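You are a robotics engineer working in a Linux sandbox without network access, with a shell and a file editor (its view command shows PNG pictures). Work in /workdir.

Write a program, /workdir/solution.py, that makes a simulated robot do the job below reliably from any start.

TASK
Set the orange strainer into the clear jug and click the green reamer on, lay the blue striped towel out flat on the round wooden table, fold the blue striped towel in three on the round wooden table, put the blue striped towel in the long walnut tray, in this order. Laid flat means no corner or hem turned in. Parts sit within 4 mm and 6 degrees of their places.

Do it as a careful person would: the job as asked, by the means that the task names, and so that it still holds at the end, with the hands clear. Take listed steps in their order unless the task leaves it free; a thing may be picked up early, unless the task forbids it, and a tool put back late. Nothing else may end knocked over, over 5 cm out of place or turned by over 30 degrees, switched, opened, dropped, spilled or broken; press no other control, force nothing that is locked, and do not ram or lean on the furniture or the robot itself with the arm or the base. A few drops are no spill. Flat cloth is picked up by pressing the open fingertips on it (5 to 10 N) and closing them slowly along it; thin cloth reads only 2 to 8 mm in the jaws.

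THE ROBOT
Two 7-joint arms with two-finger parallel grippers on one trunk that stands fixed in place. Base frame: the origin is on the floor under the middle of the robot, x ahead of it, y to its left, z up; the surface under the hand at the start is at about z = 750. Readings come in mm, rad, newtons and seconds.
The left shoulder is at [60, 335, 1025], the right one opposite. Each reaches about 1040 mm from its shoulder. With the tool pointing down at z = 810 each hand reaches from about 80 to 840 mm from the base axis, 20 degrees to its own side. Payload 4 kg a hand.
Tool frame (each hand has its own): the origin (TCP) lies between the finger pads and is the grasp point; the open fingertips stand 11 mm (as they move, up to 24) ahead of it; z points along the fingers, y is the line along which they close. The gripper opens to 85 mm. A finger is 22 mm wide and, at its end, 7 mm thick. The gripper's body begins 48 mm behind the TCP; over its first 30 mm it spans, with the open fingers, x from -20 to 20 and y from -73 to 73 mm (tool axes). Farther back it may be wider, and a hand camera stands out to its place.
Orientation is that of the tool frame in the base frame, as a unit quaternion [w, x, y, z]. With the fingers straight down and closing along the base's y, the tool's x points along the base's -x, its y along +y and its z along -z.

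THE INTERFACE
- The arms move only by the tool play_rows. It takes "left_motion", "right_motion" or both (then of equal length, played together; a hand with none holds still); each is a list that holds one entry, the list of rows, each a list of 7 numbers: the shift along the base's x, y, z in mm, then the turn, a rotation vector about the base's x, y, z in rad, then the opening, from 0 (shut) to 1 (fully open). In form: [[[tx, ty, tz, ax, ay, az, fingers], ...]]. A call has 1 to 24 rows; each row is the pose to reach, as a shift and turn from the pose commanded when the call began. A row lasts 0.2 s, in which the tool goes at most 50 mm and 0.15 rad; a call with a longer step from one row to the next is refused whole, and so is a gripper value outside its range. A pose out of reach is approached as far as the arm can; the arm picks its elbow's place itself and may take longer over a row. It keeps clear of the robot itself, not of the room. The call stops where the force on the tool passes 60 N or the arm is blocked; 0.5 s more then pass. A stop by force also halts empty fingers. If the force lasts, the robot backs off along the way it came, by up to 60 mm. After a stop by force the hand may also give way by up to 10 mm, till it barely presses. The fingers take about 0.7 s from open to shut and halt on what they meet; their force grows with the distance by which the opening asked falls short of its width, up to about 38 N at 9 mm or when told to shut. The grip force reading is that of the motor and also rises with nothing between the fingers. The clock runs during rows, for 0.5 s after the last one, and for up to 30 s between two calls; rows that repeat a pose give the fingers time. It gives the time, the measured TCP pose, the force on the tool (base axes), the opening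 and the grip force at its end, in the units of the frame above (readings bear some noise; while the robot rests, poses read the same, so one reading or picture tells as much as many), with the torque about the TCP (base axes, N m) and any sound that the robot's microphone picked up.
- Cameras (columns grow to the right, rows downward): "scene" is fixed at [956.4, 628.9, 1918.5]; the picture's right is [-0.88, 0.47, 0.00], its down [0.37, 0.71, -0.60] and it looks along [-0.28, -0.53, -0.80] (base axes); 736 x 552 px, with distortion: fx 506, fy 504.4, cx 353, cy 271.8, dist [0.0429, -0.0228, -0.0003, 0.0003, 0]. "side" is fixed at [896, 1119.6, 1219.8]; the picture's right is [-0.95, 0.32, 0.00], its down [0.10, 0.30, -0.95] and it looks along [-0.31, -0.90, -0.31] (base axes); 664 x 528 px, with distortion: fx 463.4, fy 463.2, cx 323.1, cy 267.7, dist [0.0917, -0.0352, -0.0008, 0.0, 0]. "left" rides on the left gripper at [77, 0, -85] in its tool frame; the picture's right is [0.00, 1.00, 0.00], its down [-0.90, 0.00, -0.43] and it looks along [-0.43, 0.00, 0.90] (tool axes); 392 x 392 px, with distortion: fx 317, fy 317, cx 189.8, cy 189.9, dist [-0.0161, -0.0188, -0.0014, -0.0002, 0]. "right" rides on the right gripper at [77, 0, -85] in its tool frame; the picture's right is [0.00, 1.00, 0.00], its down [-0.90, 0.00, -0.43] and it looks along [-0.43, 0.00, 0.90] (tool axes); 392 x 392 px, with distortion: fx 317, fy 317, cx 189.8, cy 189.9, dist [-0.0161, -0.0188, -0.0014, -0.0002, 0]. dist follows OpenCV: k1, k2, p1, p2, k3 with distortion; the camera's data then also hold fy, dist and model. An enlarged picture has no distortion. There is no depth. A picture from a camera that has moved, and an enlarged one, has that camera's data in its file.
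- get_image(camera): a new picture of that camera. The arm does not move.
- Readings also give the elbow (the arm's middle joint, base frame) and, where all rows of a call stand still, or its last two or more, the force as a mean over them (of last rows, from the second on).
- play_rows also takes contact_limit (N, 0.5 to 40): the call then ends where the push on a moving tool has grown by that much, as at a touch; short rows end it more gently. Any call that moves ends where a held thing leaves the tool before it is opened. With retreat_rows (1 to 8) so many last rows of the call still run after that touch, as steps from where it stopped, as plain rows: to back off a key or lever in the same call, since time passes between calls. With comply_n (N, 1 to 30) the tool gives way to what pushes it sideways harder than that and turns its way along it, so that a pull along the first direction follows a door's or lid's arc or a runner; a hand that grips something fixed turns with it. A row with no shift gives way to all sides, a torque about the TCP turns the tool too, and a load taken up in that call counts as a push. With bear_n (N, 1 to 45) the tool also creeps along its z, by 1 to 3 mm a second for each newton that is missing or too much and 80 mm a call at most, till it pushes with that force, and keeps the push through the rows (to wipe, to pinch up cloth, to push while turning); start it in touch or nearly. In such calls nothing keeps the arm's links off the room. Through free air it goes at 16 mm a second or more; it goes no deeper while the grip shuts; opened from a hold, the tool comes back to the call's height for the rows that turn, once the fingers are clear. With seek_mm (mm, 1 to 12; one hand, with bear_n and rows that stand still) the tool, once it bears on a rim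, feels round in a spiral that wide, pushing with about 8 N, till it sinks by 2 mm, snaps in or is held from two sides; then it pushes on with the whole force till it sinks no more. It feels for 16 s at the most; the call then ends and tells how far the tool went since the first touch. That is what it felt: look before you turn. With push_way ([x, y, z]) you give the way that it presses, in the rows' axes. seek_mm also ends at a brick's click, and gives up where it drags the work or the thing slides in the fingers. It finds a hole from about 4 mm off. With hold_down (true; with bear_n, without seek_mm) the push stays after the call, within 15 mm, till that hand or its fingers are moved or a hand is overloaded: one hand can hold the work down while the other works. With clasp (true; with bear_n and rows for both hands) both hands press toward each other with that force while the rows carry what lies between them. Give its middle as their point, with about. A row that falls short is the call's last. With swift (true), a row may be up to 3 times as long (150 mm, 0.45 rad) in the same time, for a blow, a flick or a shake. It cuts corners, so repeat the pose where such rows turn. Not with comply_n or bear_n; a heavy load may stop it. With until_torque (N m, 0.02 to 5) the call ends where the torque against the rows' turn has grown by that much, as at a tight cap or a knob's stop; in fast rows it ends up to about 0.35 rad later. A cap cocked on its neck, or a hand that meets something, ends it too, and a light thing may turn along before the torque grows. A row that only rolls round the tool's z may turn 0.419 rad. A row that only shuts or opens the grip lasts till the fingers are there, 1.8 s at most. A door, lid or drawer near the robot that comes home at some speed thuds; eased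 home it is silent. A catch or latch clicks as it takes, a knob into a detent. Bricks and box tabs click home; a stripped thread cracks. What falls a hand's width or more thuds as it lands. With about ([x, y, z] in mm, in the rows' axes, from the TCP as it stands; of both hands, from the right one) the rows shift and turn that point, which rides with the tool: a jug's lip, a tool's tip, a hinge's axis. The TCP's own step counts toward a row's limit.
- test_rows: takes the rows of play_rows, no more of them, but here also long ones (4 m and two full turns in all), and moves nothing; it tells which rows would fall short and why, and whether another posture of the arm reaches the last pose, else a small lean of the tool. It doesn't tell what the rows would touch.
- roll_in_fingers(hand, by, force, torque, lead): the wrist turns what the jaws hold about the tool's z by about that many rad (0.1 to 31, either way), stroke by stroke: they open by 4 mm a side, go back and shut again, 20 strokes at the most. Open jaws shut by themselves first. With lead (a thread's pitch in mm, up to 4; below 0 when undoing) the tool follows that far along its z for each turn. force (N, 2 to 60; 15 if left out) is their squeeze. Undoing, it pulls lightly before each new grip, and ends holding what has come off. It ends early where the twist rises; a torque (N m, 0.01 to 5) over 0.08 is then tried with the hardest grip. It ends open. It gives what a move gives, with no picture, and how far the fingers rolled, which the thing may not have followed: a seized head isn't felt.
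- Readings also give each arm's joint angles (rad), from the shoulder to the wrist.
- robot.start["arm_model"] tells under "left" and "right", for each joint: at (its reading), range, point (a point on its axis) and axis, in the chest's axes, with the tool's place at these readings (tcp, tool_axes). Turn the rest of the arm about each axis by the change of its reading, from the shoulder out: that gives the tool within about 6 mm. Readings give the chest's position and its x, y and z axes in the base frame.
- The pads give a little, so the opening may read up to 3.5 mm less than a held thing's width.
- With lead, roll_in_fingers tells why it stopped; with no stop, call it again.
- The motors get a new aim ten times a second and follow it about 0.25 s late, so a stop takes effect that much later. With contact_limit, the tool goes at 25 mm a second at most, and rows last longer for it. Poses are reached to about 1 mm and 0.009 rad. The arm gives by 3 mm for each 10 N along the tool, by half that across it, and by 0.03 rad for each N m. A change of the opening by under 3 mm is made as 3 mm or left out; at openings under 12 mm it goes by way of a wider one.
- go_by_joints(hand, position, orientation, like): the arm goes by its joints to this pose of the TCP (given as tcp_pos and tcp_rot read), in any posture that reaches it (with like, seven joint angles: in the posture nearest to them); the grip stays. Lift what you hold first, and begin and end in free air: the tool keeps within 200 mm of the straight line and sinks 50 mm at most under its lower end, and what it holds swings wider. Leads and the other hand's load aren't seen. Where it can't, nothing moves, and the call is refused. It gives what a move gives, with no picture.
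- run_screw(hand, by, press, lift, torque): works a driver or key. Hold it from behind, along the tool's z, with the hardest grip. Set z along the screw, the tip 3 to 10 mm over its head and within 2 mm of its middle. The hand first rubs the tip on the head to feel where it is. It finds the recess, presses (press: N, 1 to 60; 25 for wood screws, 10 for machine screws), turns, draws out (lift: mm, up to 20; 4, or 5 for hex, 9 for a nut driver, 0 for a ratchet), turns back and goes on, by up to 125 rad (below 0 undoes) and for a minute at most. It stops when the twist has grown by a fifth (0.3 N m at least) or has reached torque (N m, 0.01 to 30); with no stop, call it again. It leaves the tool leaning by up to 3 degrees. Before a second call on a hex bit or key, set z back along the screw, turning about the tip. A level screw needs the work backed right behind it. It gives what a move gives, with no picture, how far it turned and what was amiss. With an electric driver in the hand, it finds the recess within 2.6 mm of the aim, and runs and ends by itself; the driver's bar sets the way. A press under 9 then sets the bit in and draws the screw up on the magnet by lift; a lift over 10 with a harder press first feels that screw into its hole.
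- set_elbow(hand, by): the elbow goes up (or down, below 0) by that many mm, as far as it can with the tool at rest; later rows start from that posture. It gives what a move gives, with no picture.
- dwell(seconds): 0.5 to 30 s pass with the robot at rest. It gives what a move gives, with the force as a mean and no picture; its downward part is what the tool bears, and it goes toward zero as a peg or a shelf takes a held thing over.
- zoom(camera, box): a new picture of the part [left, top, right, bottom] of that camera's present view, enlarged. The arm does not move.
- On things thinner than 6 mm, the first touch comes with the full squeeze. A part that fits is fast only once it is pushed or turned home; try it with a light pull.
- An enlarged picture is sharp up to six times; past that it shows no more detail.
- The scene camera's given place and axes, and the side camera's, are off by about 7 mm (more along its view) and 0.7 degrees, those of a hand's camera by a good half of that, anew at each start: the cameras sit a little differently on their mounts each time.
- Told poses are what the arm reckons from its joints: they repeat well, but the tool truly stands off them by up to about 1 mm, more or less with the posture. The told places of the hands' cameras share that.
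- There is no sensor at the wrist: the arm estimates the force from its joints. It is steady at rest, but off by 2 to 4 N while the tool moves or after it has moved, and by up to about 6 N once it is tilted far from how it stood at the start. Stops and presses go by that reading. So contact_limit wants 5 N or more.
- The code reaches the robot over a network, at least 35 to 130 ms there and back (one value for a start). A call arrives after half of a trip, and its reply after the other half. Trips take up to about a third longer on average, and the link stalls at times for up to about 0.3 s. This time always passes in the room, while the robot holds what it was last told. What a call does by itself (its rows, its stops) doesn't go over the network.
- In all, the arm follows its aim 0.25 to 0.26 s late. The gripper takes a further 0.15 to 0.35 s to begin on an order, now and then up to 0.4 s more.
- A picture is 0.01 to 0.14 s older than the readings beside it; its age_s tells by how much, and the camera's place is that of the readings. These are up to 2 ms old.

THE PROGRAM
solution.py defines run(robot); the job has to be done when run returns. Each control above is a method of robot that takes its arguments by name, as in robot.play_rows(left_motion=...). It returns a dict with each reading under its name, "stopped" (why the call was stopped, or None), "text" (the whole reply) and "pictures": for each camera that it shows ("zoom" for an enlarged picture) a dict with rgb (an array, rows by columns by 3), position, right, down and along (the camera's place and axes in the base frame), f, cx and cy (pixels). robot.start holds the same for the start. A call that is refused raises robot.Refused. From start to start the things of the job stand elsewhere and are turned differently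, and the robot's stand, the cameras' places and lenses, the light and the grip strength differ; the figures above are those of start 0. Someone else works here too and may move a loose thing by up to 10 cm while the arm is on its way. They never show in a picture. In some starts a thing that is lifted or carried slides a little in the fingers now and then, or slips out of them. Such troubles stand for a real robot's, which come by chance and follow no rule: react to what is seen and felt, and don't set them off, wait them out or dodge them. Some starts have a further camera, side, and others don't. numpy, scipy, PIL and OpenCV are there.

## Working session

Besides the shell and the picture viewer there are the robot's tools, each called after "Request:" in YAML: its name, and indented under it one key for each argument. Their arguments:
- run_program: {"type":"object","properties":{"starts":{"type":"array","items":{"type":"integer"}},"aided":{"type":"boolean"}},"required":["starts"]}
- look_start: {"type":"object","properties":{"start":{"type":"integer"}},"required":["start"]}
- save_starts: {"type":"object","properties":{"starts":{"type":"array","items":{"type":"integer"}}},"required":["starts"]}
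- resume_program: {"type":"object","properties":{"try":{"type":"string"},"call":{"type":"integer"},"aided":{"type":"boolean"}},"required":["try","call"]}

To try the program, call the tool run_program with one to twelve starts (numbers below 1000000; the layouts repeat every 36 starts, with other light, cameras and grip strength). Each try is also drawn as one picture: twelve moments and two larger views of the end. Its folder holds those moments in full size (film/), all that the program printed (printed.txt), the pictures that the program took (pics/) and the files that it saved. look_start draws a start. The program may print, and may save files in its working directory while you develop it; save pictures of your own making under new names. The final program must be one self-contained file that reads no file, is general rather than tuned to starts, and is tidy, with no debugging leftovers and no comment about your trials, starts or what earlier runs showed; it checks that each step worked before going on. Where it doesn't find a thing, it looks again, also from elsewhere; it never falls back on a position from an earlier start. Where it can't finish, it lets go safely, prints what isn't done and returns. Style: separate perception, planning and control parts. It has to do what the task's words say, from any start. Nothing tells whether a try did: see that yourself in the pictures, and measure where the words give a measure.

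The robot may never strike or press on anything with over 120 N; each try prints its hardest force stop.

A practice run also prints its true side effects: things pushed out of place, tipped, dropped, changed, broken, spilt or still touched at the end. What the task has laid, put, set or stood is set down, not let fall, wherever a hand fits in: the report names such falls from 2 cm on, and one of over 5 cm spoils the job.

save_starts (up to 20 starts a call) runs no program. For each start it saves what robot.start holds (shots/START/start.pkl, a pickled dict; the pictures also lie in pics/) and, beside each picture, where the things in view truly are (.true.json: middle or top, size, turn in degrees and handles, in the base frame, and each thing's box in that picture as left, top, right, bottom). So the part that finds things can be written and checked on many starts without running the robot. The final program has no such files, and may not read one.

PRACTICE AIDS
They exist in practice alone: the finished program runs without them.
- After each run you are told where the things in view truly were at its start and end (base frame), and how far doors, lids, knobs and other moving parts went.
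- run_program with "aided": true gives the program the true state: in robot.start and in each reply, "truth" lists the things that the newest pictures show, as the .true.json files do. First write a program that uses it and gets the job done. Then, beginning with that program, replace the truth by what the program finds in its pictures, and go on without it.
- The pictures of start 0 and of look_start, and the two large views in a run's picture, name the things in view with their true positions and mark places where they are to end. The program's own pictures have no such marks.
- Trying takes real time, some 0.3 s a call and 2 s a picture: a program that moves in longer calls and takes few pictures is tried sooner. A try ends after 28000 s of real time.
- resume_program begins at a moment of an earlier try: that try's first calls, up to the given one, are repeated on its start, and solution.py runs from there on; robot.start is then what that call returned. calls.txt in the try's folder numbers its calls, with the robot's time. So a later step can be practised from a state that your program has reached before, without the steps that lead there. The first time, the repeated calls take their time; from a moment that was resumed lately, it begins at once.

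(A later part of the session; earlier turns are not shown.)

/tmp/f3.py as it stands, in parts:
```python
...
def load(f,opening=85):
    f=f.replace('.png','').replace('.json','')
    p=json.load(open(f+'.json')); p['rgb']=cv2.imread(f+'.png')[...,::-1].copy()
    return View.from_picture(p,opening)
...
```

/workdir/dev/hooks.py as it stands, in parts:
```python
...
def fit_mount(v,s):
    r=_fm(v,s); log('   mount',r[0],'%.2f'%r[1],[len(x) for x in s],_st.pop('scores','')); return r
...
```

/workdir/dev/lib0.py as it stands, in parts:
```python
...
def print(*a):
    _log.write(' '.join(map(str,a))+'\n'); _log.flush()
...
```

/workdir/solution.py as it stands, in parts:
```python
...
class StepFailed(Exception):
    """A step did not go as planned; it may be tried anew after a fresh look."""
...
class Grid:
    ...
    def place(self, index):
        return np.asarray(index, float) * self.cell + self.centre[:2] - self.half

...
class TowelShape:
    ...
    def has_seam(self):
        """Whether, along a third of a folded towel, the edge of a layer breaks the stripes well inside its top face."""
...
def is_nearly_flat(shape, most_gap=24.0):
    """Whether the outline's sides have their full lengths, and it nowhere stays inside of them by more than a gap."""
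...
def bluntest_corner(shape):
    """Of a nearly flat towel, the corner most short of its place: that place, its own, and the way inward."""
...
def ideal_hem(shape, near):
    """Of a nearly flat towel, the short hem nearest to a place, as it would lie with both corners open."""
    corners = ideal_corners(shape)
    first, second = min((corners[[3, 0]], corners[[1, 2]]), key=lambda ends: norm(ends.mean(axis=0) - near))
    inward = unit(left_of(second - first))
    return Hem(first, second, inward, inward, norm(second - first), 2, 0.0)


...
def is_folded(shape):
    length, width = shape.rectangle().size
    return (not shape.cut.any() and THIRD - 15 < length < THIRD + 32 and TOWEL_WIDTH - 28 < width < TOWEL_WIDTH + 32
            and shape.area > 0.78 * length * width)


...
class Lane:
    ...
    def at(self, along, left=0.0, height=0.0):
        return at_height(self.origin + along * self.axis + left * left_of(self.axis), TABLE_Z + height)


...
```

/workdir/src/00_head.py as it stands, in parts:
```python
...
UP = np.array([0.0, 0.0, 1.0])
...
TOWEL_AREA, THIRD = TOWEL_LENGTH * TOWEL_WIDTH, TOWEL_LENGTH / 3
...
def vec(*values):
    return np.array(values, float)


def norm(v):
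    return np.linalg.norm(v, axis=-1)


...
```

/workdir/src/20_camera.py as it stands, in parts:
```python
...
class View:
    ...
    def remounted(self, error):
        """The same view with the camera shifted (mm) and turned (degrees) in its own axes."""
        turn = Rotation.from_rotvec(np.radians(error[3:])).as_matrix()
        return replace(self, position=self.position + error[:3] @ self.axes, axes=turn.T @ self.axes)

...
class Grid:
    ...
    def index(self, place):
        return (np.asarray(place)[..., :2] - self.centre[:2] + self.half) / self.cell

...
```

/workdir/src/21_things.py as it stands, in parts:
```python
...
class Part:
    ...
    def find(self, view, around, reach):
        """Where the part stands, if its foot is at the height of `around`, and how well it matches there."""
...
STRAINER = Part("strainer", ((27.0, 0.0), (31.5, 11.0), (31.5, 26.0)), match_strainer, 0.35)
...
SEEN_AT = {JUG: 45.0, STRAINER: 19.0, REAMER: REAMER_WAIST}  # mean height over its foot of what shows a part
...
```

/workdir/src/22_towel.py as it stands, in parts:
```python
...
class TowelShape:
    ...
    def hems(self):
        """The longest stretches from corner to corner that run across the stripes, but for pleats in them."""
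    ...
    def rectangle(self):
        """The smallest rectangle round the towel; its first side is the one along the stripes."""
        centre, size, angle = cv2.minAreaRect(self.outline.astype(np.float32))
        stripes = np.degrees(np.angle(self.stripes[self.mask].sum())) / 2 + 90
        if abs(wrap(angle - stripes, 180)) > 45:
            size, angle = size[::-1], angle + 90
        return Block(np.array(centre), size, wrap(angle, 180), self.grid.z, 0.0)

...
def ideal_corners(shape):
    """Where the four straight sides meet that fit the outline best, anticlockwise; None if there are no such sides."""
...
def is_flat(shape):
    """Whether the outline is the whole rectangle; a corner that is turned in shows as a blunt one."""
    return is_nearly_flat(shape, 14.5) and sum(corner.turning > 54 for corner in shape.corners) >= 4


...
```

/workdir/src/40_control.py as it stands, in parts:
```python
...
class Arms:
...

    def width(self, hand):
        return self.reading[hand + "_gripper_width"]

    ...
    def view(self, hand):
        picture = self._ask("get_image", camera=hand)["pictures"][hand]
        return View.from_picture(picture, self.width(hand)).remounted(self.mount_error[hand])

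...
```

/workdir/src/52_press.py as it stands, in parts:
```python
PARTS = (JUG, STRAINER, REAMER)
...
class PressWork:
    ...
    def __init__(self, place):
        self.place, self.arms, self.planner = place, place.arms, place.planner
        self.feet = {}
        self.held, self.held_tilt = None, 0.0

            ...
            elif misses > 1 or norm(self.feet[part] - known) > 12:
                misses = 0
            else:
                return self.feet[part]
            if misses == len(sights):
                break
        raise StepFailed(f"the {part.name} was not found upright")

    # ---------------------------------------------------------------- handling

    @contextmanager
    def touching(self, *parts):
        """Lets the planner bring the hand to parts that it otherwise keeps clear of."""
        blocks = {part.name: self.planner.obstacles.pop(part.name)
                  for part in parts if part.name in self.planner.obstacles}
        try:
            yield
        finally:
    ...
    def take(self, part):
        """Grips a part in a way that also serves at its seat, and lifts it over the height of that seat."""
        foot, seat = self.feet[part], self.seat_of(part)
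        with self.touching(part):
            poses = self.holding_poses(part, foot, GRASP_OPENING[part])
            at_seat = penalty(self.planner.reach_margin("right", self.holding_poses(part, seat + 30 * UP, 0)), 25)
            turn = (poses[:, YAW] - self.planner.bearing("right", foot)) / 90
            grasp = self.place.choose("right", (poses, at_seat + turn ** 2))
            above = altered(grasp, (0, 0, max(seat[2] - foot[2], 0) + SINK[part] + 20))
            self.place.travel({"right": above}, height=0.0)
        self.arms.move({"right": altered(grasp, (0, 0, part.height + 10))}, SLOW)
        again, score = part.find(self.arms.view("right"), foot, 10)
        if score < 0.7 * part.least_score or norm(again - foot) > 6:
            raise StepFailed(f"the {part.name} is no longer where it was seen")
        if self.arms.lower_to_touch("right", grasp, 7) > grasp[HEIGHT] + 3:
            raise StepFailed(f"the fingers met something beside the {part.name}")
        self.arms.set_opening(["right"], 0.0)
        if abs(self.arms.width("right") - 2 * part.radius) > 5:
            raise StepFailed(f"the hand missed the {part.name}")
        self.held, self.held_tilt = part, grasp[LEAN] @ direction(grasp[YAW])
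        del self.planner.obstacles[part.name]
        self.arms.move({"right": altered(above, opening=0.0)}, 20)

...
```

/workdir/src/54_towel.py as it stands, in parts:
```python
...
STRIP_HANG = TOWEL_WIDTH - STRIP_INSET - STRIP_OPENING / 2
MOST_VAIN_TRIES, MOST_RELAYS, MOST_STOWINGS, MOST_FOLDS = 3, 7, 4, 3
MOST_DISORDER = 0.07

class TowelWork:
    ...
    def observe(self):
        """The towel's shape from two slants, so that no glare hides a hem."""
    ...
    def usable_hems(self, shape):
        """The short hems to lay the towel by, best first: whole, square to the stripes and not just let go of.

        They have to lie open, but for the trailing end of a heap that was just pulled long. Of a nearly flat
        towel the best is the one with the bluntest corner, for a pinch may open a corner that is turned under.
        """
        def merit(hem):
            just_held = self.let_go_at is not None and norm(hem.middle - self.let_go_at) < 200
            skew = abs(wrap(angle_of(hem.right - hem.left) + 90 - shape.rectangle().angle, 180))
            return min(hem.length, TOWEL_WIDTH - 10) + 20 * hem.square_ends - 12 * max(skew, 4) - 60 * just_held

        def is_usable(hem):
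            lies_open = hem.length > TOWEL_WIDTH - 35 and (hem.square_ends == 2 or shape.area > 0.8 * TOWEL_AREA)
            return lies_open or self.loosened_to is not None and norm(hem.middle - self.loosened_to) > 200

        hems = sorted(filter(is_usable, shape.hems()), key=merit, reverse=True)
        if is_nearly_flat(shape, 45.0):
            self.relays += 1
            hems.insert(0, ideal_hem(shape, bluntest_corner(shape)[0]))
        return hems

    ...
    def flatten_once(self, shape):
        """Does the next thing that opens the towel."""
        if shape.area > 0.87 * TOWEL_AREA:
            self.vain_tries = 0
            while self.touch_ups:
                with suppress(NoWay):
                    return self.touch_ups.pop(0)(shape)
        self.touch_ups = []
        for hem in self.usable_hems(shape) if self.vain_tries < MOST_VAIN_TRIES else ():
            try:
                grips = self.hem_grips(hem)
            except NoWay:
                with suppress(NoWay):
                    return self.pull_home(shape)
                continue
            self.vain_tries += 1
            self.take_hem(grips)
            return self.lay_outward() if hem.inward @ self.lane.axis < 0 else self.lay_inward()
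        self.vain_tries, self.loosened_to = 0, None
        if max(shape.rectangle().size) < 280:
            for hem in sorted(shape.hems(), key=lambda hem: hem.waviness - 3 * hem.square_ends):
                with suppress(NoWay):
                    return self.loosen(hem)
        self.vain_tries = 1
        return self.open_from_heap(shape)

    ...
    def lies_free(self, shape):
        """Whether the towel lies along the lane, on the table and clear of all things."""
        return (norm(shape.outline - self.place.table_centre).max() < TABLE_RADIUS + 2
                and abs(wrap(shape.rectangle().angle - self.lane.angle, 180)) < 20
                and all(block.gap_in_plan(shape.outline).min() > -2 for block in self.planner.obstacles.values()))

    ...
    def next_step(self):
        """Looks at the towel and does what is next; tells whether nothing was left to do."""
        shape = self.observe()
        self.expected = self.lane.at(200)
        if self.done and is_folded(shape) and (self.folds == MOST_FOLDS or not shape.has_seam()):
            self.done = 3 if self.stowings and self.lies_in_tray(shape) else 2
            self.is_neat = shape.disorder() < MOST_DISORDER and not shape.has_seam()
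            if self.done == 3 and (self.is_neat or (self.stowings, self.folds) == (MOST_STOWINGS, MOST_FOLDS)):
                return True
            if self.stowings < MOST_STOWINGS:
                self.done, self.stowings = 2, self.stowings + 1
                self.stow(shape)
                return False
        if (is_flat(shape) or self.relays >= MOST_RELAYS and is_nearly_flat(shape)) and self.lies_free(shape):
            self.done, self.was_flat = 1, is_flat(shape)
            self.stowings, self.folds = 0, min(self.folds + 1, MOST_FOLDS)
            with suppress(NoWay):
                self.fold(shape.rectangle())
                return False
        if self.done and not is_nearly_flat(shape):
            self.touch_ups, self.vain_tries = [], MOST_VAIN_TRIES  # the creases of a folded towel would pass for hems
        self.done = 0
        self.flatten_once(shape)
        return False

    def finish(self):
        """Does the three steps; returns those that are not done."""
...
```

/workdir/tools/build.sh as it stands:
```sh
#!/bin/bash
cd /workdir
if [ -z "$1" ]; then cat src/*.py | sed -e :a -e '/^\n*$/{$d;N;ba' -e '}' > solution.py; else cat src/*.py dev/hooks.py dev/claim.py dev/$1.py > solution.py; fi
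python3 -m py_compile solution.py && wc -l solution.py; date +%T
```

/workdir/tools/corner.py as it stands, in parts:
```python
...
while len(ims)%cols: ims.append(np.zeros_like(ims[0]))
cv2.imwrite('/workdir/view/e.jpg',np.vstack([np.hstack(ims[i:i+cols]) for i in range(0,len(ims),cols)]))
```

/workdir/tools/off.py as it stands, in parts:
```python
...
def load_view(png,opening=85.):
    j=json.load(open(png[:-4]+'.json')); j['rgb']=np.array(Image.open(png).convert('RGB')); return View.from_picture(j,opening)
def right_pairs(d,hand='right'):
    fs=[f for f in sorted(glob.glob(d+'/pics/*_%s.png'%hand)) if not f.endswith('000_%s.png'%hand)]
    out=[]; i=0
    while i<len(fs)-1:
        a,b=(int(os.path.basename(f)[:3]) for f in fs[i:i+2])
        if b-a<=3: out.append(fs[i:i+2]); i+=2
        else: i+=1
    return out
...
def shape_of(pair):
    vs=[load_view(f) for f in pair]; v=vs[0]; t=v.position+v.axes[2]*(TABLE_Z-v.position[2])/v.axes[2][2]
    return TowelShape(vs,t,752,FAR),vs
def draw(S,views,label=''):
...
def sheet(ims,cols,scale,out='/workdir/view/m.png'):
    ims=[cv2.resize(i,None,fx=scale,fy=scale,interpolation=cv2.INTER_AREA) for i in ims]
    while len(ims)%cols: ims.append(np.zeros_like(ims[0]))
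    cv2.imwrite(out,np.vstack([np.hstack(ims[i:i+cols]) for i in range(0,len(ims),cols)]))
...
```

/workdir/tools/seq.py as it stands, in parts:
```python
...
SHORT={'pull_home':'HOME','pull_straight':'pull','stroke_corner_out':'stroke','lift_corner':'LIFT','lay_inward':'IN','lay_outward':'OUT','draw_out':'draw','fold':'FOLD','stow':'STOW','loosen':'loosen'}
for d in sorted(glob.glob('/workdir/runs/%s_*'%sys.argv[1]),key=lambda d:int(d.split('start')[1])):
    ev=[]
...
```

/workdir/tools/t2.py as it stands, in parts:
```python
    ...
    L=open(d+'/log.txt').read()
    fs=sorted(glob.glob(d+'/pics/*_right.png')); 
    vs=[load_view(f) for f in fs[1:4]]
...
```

View /workdir/view/m.png

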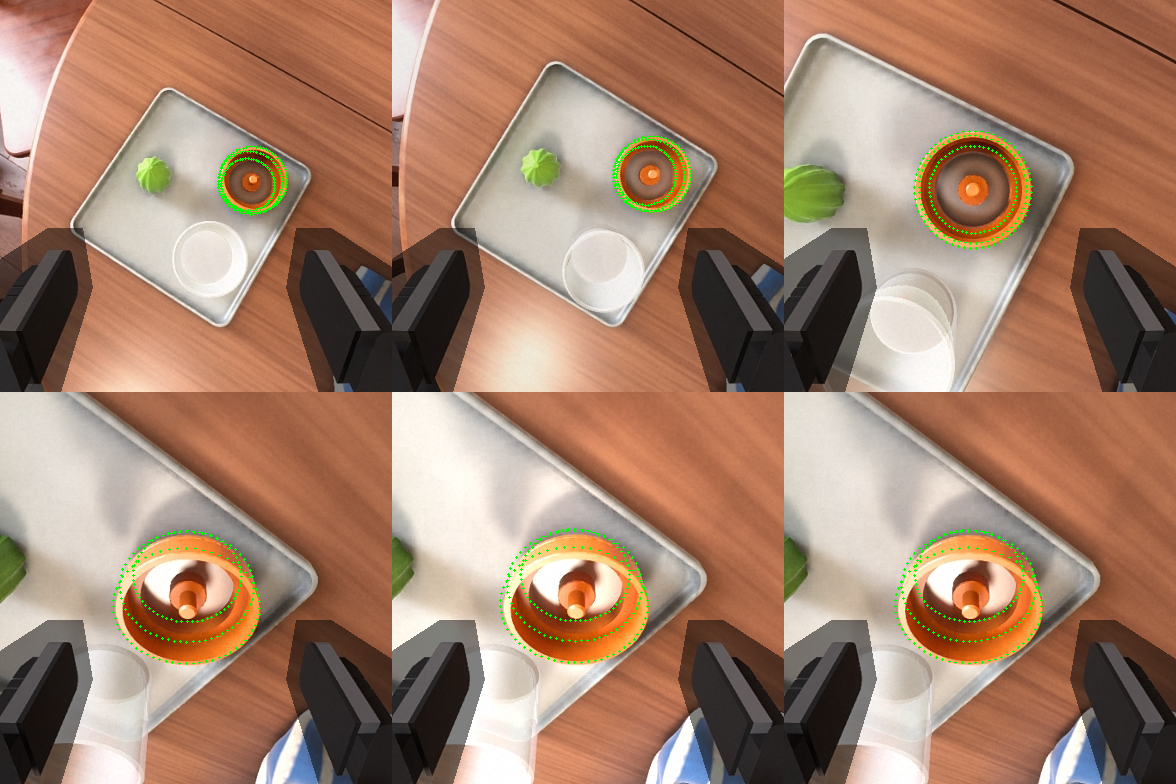

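```bash
cd /workdir; cat > /tmp/b.py <<'EOF'
import sys; sys.path.insert(0,'/workdir/tools')
from off import *
run,lo,hi=sys.argv[1],int(sys.argv[2]),int(sys.argv[3])
d='/workdir/runs/'+run; ims=[]
for pair in [p for p in right_pairs(d) if int(os.path.basename(p[0])[:3])>=lo and len(os.path.basename(p[0]).split('_')[0])==3][:hi]:
    n=os.path.basename(pair[0])[:3]
    try: S,vs=shape_of(pair)
    except Exception as e: print(n,e); continue
    c=ideal_corners(S); g=-1
    if c is not None:
        sides=np.roll(c,-1,axis=0)-c; g=cdist((c+np.linspace(0,1,60)[:,None,None]*sides).reshape(-1,2),S.outline).min(axis=1).max()
    print(n,'A%.2f'%(S.area/TOWEL_AREA),np.array(S.rectangle().size),'gap%.0f'%g,'flat' if is_flat(S) else '',[int(h.length) for h in S.hems()],None if c is None else norm(sides))
    ims.append(draw(S,vs,n))
sheet(ims,8,0.45,'/workdir/view/%s.jpg'%run)
EOF
(timeout 100 python3 /tmp/b.py 080_start364 70 24 > /tmp/364.txt &  timeout 100 python3 /tmp/b.py 080_start359 70 40 > /tmp/359.txt; wait); cat /tmp/364.txt; echo; cat /tmp/359.txt
```

```text
072 the towel is not in view
084 the towel is not in view
089 A0.24 [241.6 197.4] gap58  [138] [248.8 148.1 227.1 209.9]
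105 A0.56 [451.6 214.6] gap53  [176, 159] [461.7 179.9 408.6 230. ]
130 A0.88 [446.5 280.2] gap20  [262, 263] [450.2 282.4 430.8 260.4]
153 A0.18 [151.4 279.3] gap50  [] [141.4 307.1 177.8 181.5]
176 A0.35 [163.8 309.2] gap17  [296, 284] [157.4 301.7 163.2 301.5]
227 A0.32 [211.7 312.5] gap-1  [] None
231 A0.32 [208.6 328.1] gap97  [] [214.7 310.2 204.  268.8]
266 A0.22 [177.9 258.6] gap-1  [] None
285 A0.96 [451.1 304.4] gap7  [295, 296] [450.3 286.3 434.7 300.9]
289 A0.95 [447.6 302.6] gap7  [305, 285] [449.6 282.5 435.2 300.6]
297 A0.95 [448.4 301.7] gap25  [292] [449.1 284.  433.5 300.5]
302 A0.96 [449.1 301.7] gap7  [305, 297] [449.7 281.4 434.2 301.2]
321 A0.92 [420.8 303. ] gap9  [307, 294] [419.3 300.2 403.1 300.4]
330 A0.92 [422.4 301.9] gap9  [292, 297] [420.3 297.4 409.7 299.7]
347 A0.91 [422.6 302. ] gap41  [296, 237] [413.9 297.1 416.6 301.8]
365 A0.86 [418.7 303.1] gap36  [281, 264] [422.2 305.5 373.1 297.6]
384 A0.90 [436.7 298.9] gap27  [288, 219] [432.9 295.8 409.2 296.6]
393 A0.95 [448.5 299.8] gap37  [282, 218] [448.8 293.1 432.  300.8]
397 A0.94 [447.3 299.2] gap38  [303, 221] [448.3 291.4 430.7 300.9]
417 A0.88 [410.9 305.5] gap37  [286, 271] [400.1 297.9 398.2 306.6]
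435 A0.83 [398.2 304.5] gap21  [295, 259] [375.7 298.9 386.3 297.3]
454 A0.79 [367.  300.8] gap20  [298, 285] [369.3 295.8 357.1 300. ]

072 the towel is not in view
084 the towel is not in view
089 A0.24 [243.6 198.3] gap54  [137, 114] [251.1 143.  230.7 214.7]
105 A0.55 [448.3 215. ] gap86  [180, 158] [462.1 235.5 414.6 193.1]
126 A0.57 [450.4 211.2] gap65  [] [455.9 206.9 435.3 208.7]
131 A0.57 [450.8 210.1] gap60  [176] [449.3 203.  443.4 208.1]
184 A0.86 [406.8 301.4] gap21  [302, 247] [404.5 297.5 392.5 295.9]
204 A0.91 [413.9 302.2] gap15  [301, 268] [406.4 300.  408.9 299.8]
215 A0.93 [422.6 303.8] gap14  [304, 269] [415.3 301.4 418.3 297.2]
238 A0.98 [449.2 304.1] gap26  [301, 243] [443.  299.6 441.6 299.6]
242 A0.98 [451.6 304.6] gap27  [300, 240] [447.3 299.5 440.  300. ]
251 A0.99 [453.7 301.8] gap19  [] [445.6 300.8 448.8 297.1]
255 A0.99 [453.7 301.5] gap19  [298] [445.5 299.6 447.9 297.2]
266 A1.00 [454.4 303.8] gap19  [] [451.1 298.4 450.1 302.5]
270 A1.00 [454.  304.4] gap19  [301] [450.9 298.8 448.  301.7]
279 A0.99 [453.5 302.6] gap18  [] [450.1 294.8 448.8 298.5]
283 A0.99 [454.3 301.7] gap18  [300, 272] [452.4 295.4 448.4 297.9]
304 A0.99 [453.2 302.3] gap21  [] [444.  299.9 447.8 299.9]
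308 A0.99 [454.5 301.4] gap21  [299, 254] [444.5 298.5 447.2 299. ]
319 A0.99 [453.2 302.7] gap21  [261] [446.7 300.3 449.9 300.2]
323 A0.99 [455.3 301.3] gap21  [300, 257] [447.6 299.5 449.4 297.7]
331 A0.99 [454.9 302.8] gap20  [260] [449.5 295.6 451.2 301.7]
335 A1.00 [455.8 302.6] gap20  [300, 262] [450.9 297.2 450.3 301.1]
344 A0.98 [454.  300.6] gap19  [261] [449.4 295.9 450.5 299. ]
348 A0.98 [454.3 300.9] gap18  [300, 260] [449.1 296.8 449.3 296.7]
367 A0.99 [450.9 304.9] gap23  [301, 242] [443.2 298.6 447.8 302.8]
377 A1.00 [453.6 304.2] gap20  [249] [448.6 300.  450.  302. ]
381 A0.99 [451.7 303.2] gap20  [248] [446.  299.  449.  300.1]
385 A0.99 [452.2 301.5] gap21  [298, 248] [447.5 298.5 448.1 299.7]
395 A1.00 [454.5 305.5] gap20  [300, 249] [450.3 298.7 447.5 303.8]
403 A1.00 [455. 303.] gap19  [302, 245] [446.4 299.4 452.3 301.4]
422 A1.00 [455.4 302.6] gap22  [259] [443.8 299.2 450.6 300.9]
426 A0.99 [453.4 301.9] gap22  [300, 260] [442.5 299.1 449.8 300.4]
435 A1.00 [455.1 301.8] gap22  [264] [446.5 299.2 449.9 300.5]
439 A1.00 [456.3 301.7] gap22  [301, 260] [446.4 300.1 451.  299.6]
447 A1.00 [453.8 303.3] gap23  [265] [449.6 296.9 450.8 302.5]
451 A1.00 [455.  303.2] gap23  [300, 265] [451.8 298.  449.4 301.2]
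461 A0.98 [452.9 302.5] gap21  [266] [449.4 295.9 448.9 299.3]
465 A0.98 [456.2 302.3] gap21  [302, 263] [450.1 297.4 450.2 297.5]
485 A0.99 [447.4 306.4] gap18  [302, 250] [439.  299.2 447.1 303.4]
```

View /workdir/view/080_start364.jpg

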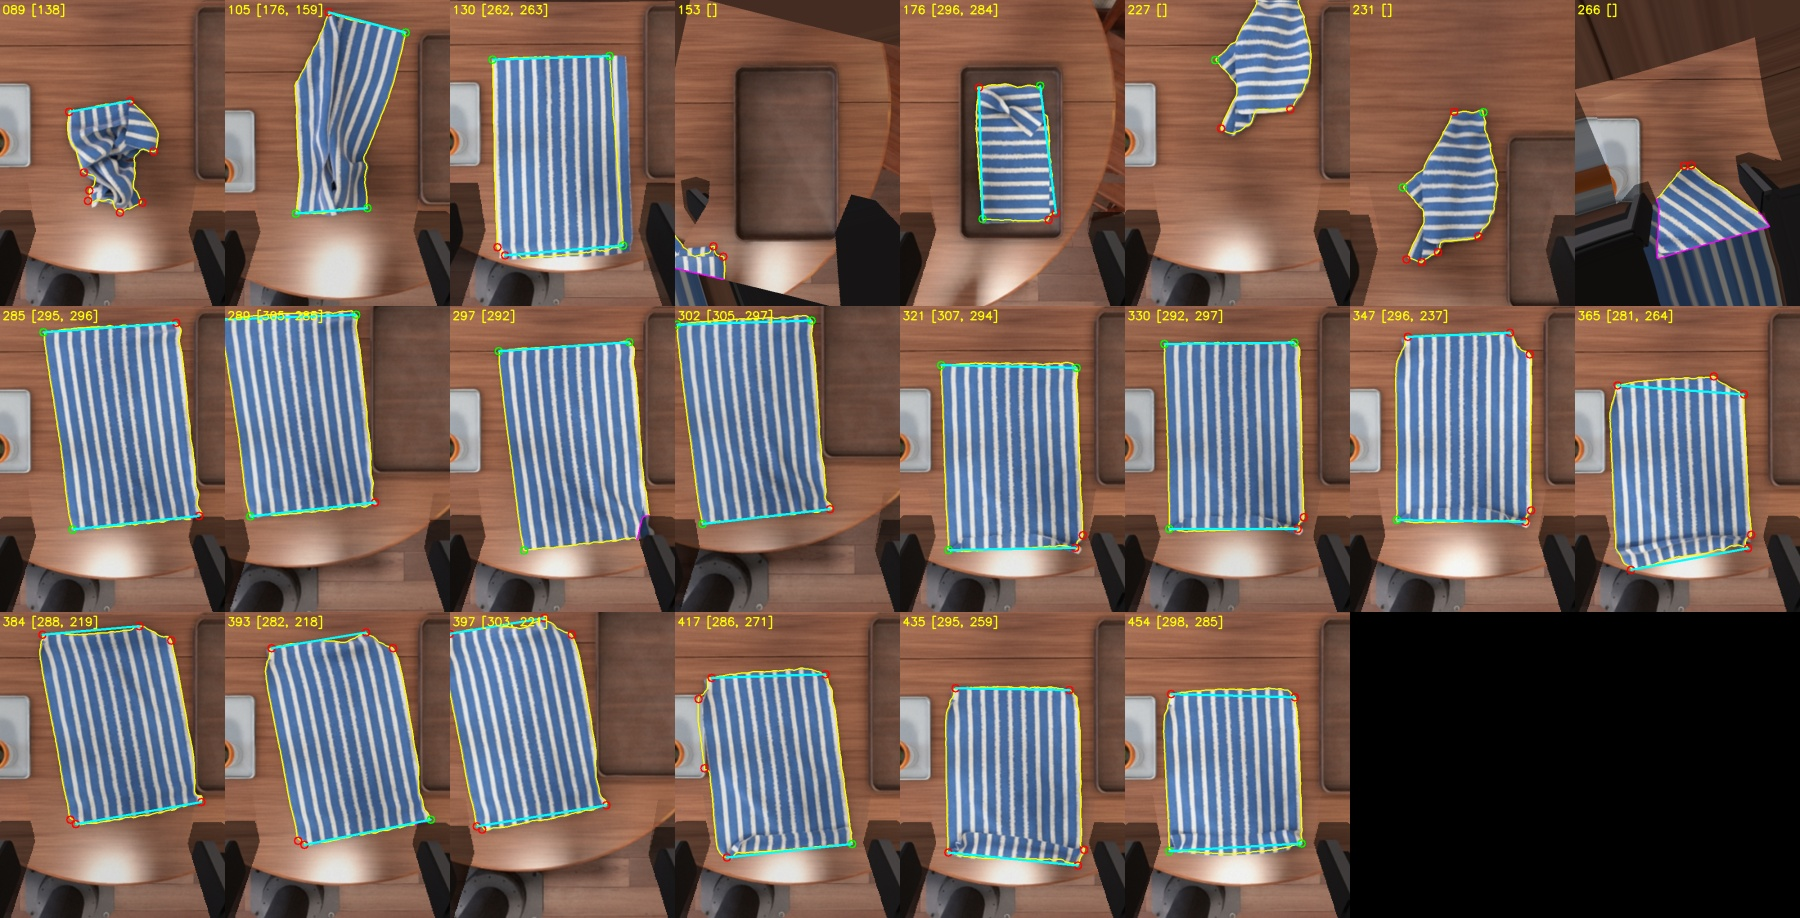

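View /workdir/view/080_start359.jpg

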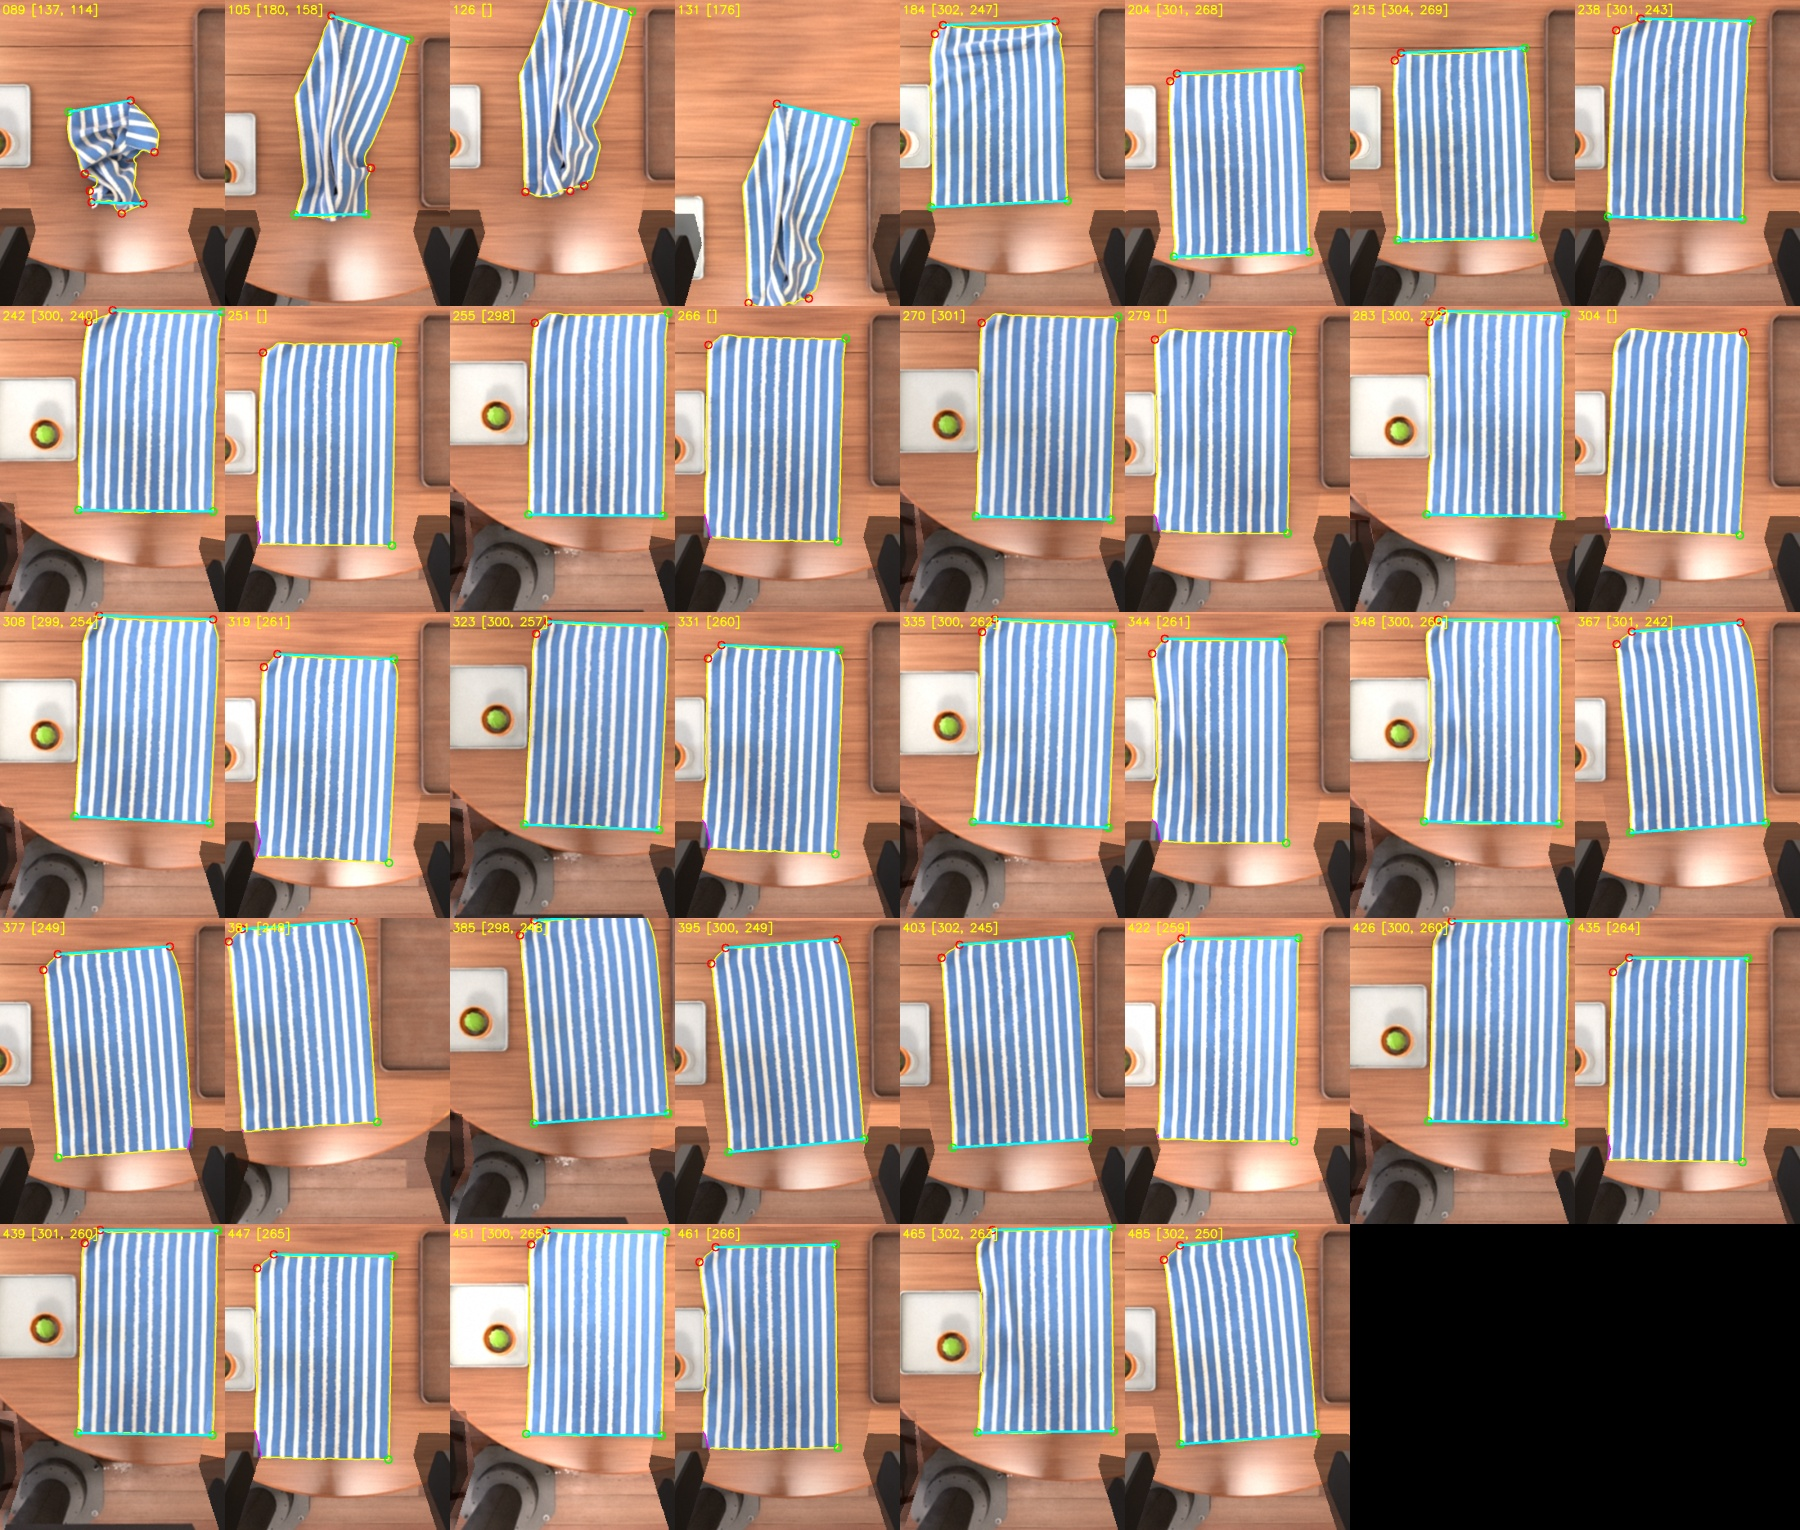

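```bash
cd /workdir; cat > /tmp/a.py <<'EOF'
import sys; sys.path.insert(0,'/workdir/tools')
from off import *
d='/workdir/runs/080_start360/pics/'
views=[load_view(d+n+'_right.png') for n in ('014','016','020','023','025')]
t=vec(606,-1,754); sight=[]
for part in PARTS:
    found=[part.find(v,t,150) for v in views]
    seen={k:f+SEEN_AT[part]*UP for k,(f,s) in enumerate(found) if s>part.least_score}
    if len(seen)>=3 and np.ptp(list(seen.values()),axis=0).max()<20: sight.append(seen)
e,m=fit_mount(views,sight); print(e,m)
foot,s=STRAINER.find(load_view(d+'028_right.png').remounted(e),vec(651,-41,754),100); print(foot,s)
for n in ('031','040','049','058'):
    v=load_view(d+n+'_right.png').remounted(e); f,s=STRAINER.find(v,foot,10); print(n,f,round(s,2),norm(f-foot).round(1))
EOF
cat > /tmp/c.py <<'EOF'
import sys; sys.path.insert(0,'/workdir/tools')
from off import *
ims=[]
for d in sorted(glob.glob('/workdir/runs/%s_*'%sys.argv[1])):
    if d[-3:] in sys.argv[2:]: continue
    pairs=right_pairs(d); last=flat=None
    for pair in pairs[::-1][:9]:
        try: S,vs=shape_of(pair)
        except Exception: continue
        if S.cut.any(): continue
        if last is None and 0.28<S.area/TOWEL_AREA<0.45: last=(S,vs)
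        if S.area>0.85*TOWEL_AREA: flat=(S,vs); break
    for x in (flat,last):
        if x is None: ims.append(np.zeros((300,300,3),np.uint8)); continue
        S,vs=x; im,_=S.grid.draw(vs[0]); r=S.rectangle(); c=S.grid.index(r.centre).astype(int)+300; h=int(max(r.size)/2+35)
        t=np.pad(np.clip(im,0,255).astype(np.uint8),((300,300),(300,300),(0,0)))[c[0]-h:c[0]+h,c[1]-h:c[1]+h][::-1,::-1,::-1]
        t=cv2.resize(t,(300,300),interpolation=cv2.INTER_AREA); cv2.putText(t,'%s %.0fx%.0f'%(d[-3:],*r.size),(3,14),0,0.5,(0,255,255),1); ims.append(t)
sheet(ims,6,1.0,'/workdir/view/e.jpg')
EOF
(timeout 60 python3 /tmp/a.py & timeout 80 python3 /tmp/c.py 080 364; wait)
```

```text
[ 0.9 -1.9 -5.2 -0.5  0.1  0.1] 0.6068608909243949
[650.2 -42.1 754. ] 0.7345034192856894
031 [656.4 -37.4 754. ] 0.36 7.7
040 [655.9 -37.7 754. ] 0.36 7.2
049 [656.  -37.6 754. ] 0.35 7.3
058 [656.  -37.7 754. ] 0.35 7.3
```

View /workdir/view/e.jpg

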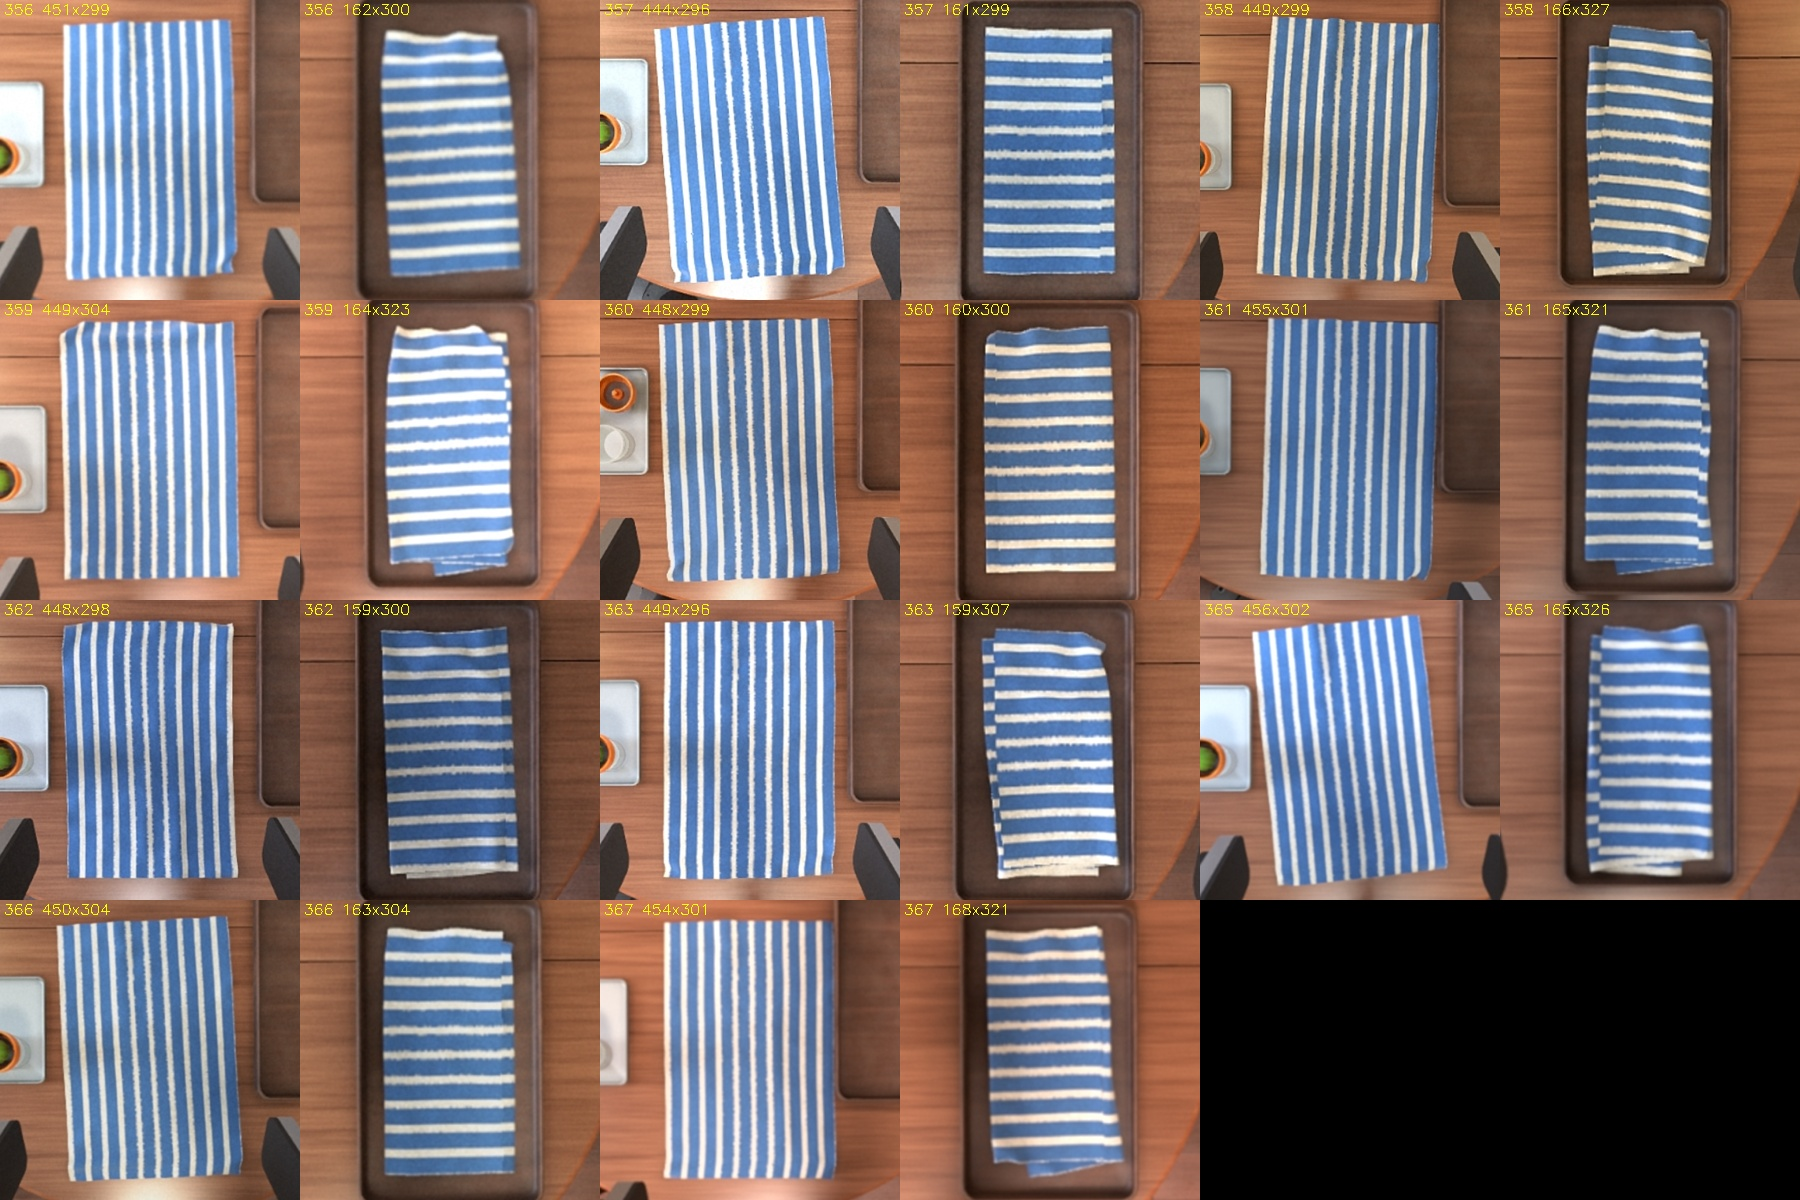

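```bash
cd /workdir; python3 - <<'EOF'
def sub(path,old,new):
    s=open(path).read(); assert s.count(old)==1,(path,old,s.count(old)); open(path,'w').write(s.replace(old,new))
P='src/52_press.py'; T='src/54_towel.py'; C='src/40_control.py'
sub(P,'''        self.feet = {}
''','''        self.feet, self.doubted_at = {}, None
''')
sub(P,'''        again, score = part.find(self.arms.view("right"), foot, 10)
        if score < 0.7 * part.least_score or norm(again - foot) > 6:
            raise StepFailed(f"the {part.name} is no longer where it was seen")
''','''        self.confirm_place(part)
''')
sub(P,'''    # ---------------------------------------------------------------- handling
''','''    def confirm_place(self, part):
        """Checks from just over a part that it has not been moved.

        This slanted view is the less sure one, and so it yields to a second look from above that finds the same place.
        """
        foot = self.feet[part]
        if self.doubted_at is not None and norm(foot - self.doubted_at) < 3:
            self.doubted_at = None
            return
        again, score = part.find(self.arms.view("right"), foot, 10)
        if score < 0.7 * part.least_score or norm(again - foot) > 6:
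            self.doubted_at = foot
            raise StepFailed(f"the {part.name} does not seem to be where it was seen")

    # ---------------------------------------------------------------- handling
''')
sub(C,'''    def width(self, hand):
''','''    def clock(self):
        return self.reading["clock"]

    def width(self, hand):
''')
sub(T,'MOST_VAIN_TRIES, MOST_RELAYS, MOST_STOWINGS, MOST_FOLDS = 3, 7, 4, 3\n','MOST_VAIN_TRIES, MOST_STOWINGS, MOST_FOLDS = 3, 4, 3\nPATIENCE = 1000.0  # seconds on the clock after which the towel is not laid out anew\n')
sub(T,'''        They have to lie open, but for the trailing end of a heap that was just pulled long. Of a nearly flat
        towel the best is the one with the bluntest corner, for a pinch may open a corner that is turned under.
''','''        They have to lie open, but for the trailing end of a heap that was just pulled long. A nearly flat towel is
        taken by its two ends in turn, for a corner that is turned under may open in the pinch or as it hangs free.
''')
sub(T,'''            self.relays += 1
            hems.insert(0, ideal_hem(shape, bluntest_corner(shape)[0]))
''','''            blunt = bluntest_corner(shape)[0]
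            hems.insert(0, ideal_hem(shape, 2 * shape.centre - blunt if self.relays % 2 else blunt))
''')
sub(T,'''            self.vain_tries += 1
''','''            self.vain_tries += 1
            self.relays += is_nearly_flat(shape, 45.0)
''')
sub(T,'''        """Looks at the towel and does what is next; tells whether nothing was left to do."""
        shape = self.observe()
        self.expected = self.lane.at(200)
        if self.done and is_folded(shape) and (self.folds == MOST_FOLDS or not shape.has_seam()):
''','''        """Looks at the towel and does what is next; tells whether nothing was left that can be done."""
        shape = self.observe()
        self.expected, is_late = self.lane.at(200), self.arms.clock() > PATIENCE
        is_last_fold = is_late or self.folds == MOST_FOLDS
        if self.done and is_folded(shape) and (is_last_fold or not shape.has_seam()):
''')
sub(T,'''            if self.done == 3 and (self.is_neat or (self.stowings, self.folds) == (MOST_STOWINGS, MOST_FOLDS)):
''','''            if self.done == 3 and (self.is_neat or is_late or is_last_fold and self.stowings == MOST_STOWINGS):
''')
sub(T,'''        if (is_flat(shape) or self.relays >= MOST_RELAYS and is_nearly_flat(shape)) and self.lies_free(shape):
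''','''        if (is_flat(shape) or is_late and is_nearly_flat(shape)) and self.lies_free(shape):
''')
sub(T,'''        self.done = 0
        self.flatten_once(shape)
        return False
''','''        self.done = 0
        if not is_late:
            self.flatten_once(shape)
        return is_late
''')
EOF
tools/build.sh; python3 tools/lint.py; diff sol_080.py solution.py; python3 - <<'EOF'
import pickle,glob
s=pickle.load(open(sorted(glob.glob('/workdir/shots/*/start.pkl'))[0],'rb')); print(s['clock'], type(s['clock']))
EOF
grep -n "r\['clock'\]" dev/hooks.py | cut -c1-110
```

```text
2029 solution.py
11:19:49
used once: []
attrs never read: set()
[]
1001a1002,1004
>     def clock(self):
>         return self.reading["clock"]
> 
1275c1278
<         self.feet = {}
---
>         self.feet, self.doubted_at = {}, None
1360a1364,1377
>     def confirm_place(self, part):
>         """Checks from just over a part that it has not been moved.
> 
>         This slanted view is the less sure one, and so it yields to a second look from above that finds the same place.
>         """
>         foot = self.feet[part]
>         if self.doubted_at is not None and norm(foot - self.doubted_at) < 3:
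>             self.doubted_at = None
>             return
>         again, score = part.find(self.arms.view("right"), foot, 10)
>         if score < 0.7 * part.least_score or norm(again - foot) > 6:
>             self.doubted_at = foot
>             raise StepFailed(f"the {part.name} does not seem to be where it was seen")
> 
1396,1398c1413
<         again, score = part.find(self.arms.view("right"), foot, 10)
<         if score < 0.7 * part.least_score or norm(again - foot) > 6:
<             raise StepFailed(f"the {part.name} is no longer where it was seen")
---
>         self.confirm_place(part)
1526c1541,1542
< MOST_VAIN_TRIES, MOST_RELAYS, MOST_STOWINGS, MOST_FOLDS = 3, 7, 4, 3
---
> MOST_VAIN_TRIES, MOST_STOWINGS, MOST_FOLDS = 3, 4, 3
> PATIENCE = 1000.0  # seconds on the clock after which the towel is not laid out anew
1817,1818c1833,1834
<         They have to lie open, but for the trailing end of a heap that was just pulled long. Of a nearly flat
<         towel the best is the one with the bluntest corner, for a pinch may open a corner that is turned under.
---
>         They have to lie open, but for the trailing end of a heap that was just pulled long. A nearly flat towel is
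>         taken by its two ends in turn, for a corner that is turned under may open in the pinch or as it hangs free.
1831,1832c1847,1848
<             self.relays += 1
<             hems.insert(0, ideal_hem(shape, bluntest_corner(shape)[0]))
---
>             blunt = bluntest_corner(shape)[0]
>             hems.insert(0, ideal_hem(shape, 2 * shape.centre - blunt if self.relays % 2 else blunt))
1859a1876
>             self.relays += is_nearly_flat(shape, 45.0)
1967c1984
<         """Looks at the towel and does what is next; tells whether nothing was left to do."""
---
>         """Looks at the towel and does what is next; tells whether nothing was left that can be done."""
1969,1970c1986,1988
<         self.expected = self.lane.at(200)
<         if self.done and is_folded(shape) and (self.folds == MOST_FOLDS or not shape.has_seam()):
---
>         self.expected, is_late = self.lane.at(200), self.arms.clock() > PATIENCE
>         is_last_fold = is_late or self.folds == MOST_FOLDS
>         if self.done and is_folded(shape) and (is_last_fold or not shape.has_seam()):
1973c1991
<             if self.done == 3 and (self.is_neat or (self.stowings, self.folds) == (MOST_STOWINGS, MOST_FOLDS)):
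---
>             if self.done == 3 and (self.is_neat or is_late or is_last_fold and self.stowings == MOST_STOWINGS):
1979c1997
<         if (is_flat(shape) or self.relays >= MOST_RELAYS and is_nearly_flat(shape)) and self.lies_free(shape):
---
>         if (is_flat(shape) or is_late and is_nearly_flat(shape)) and self.lies_free(shape):
1988,1989c2006,2008
<         self.flatten_once(shape)
<         return False
---
>         if not is_late:
>             self.flatten_once(shape)
>         return is_late
0.0 <class 'float'>
22:                log('    %3d %6.1f n%d'%(_st['n'],r['clock'],len(kw[hs[0]+'_motion'][0])),*['| %s %s F%s w%
24:            elif name=='set_elbow': log('    %3d %6.1f elbow %s %.0f -> s%.0f'%(_st['n'],r['clock'],kw['han
```

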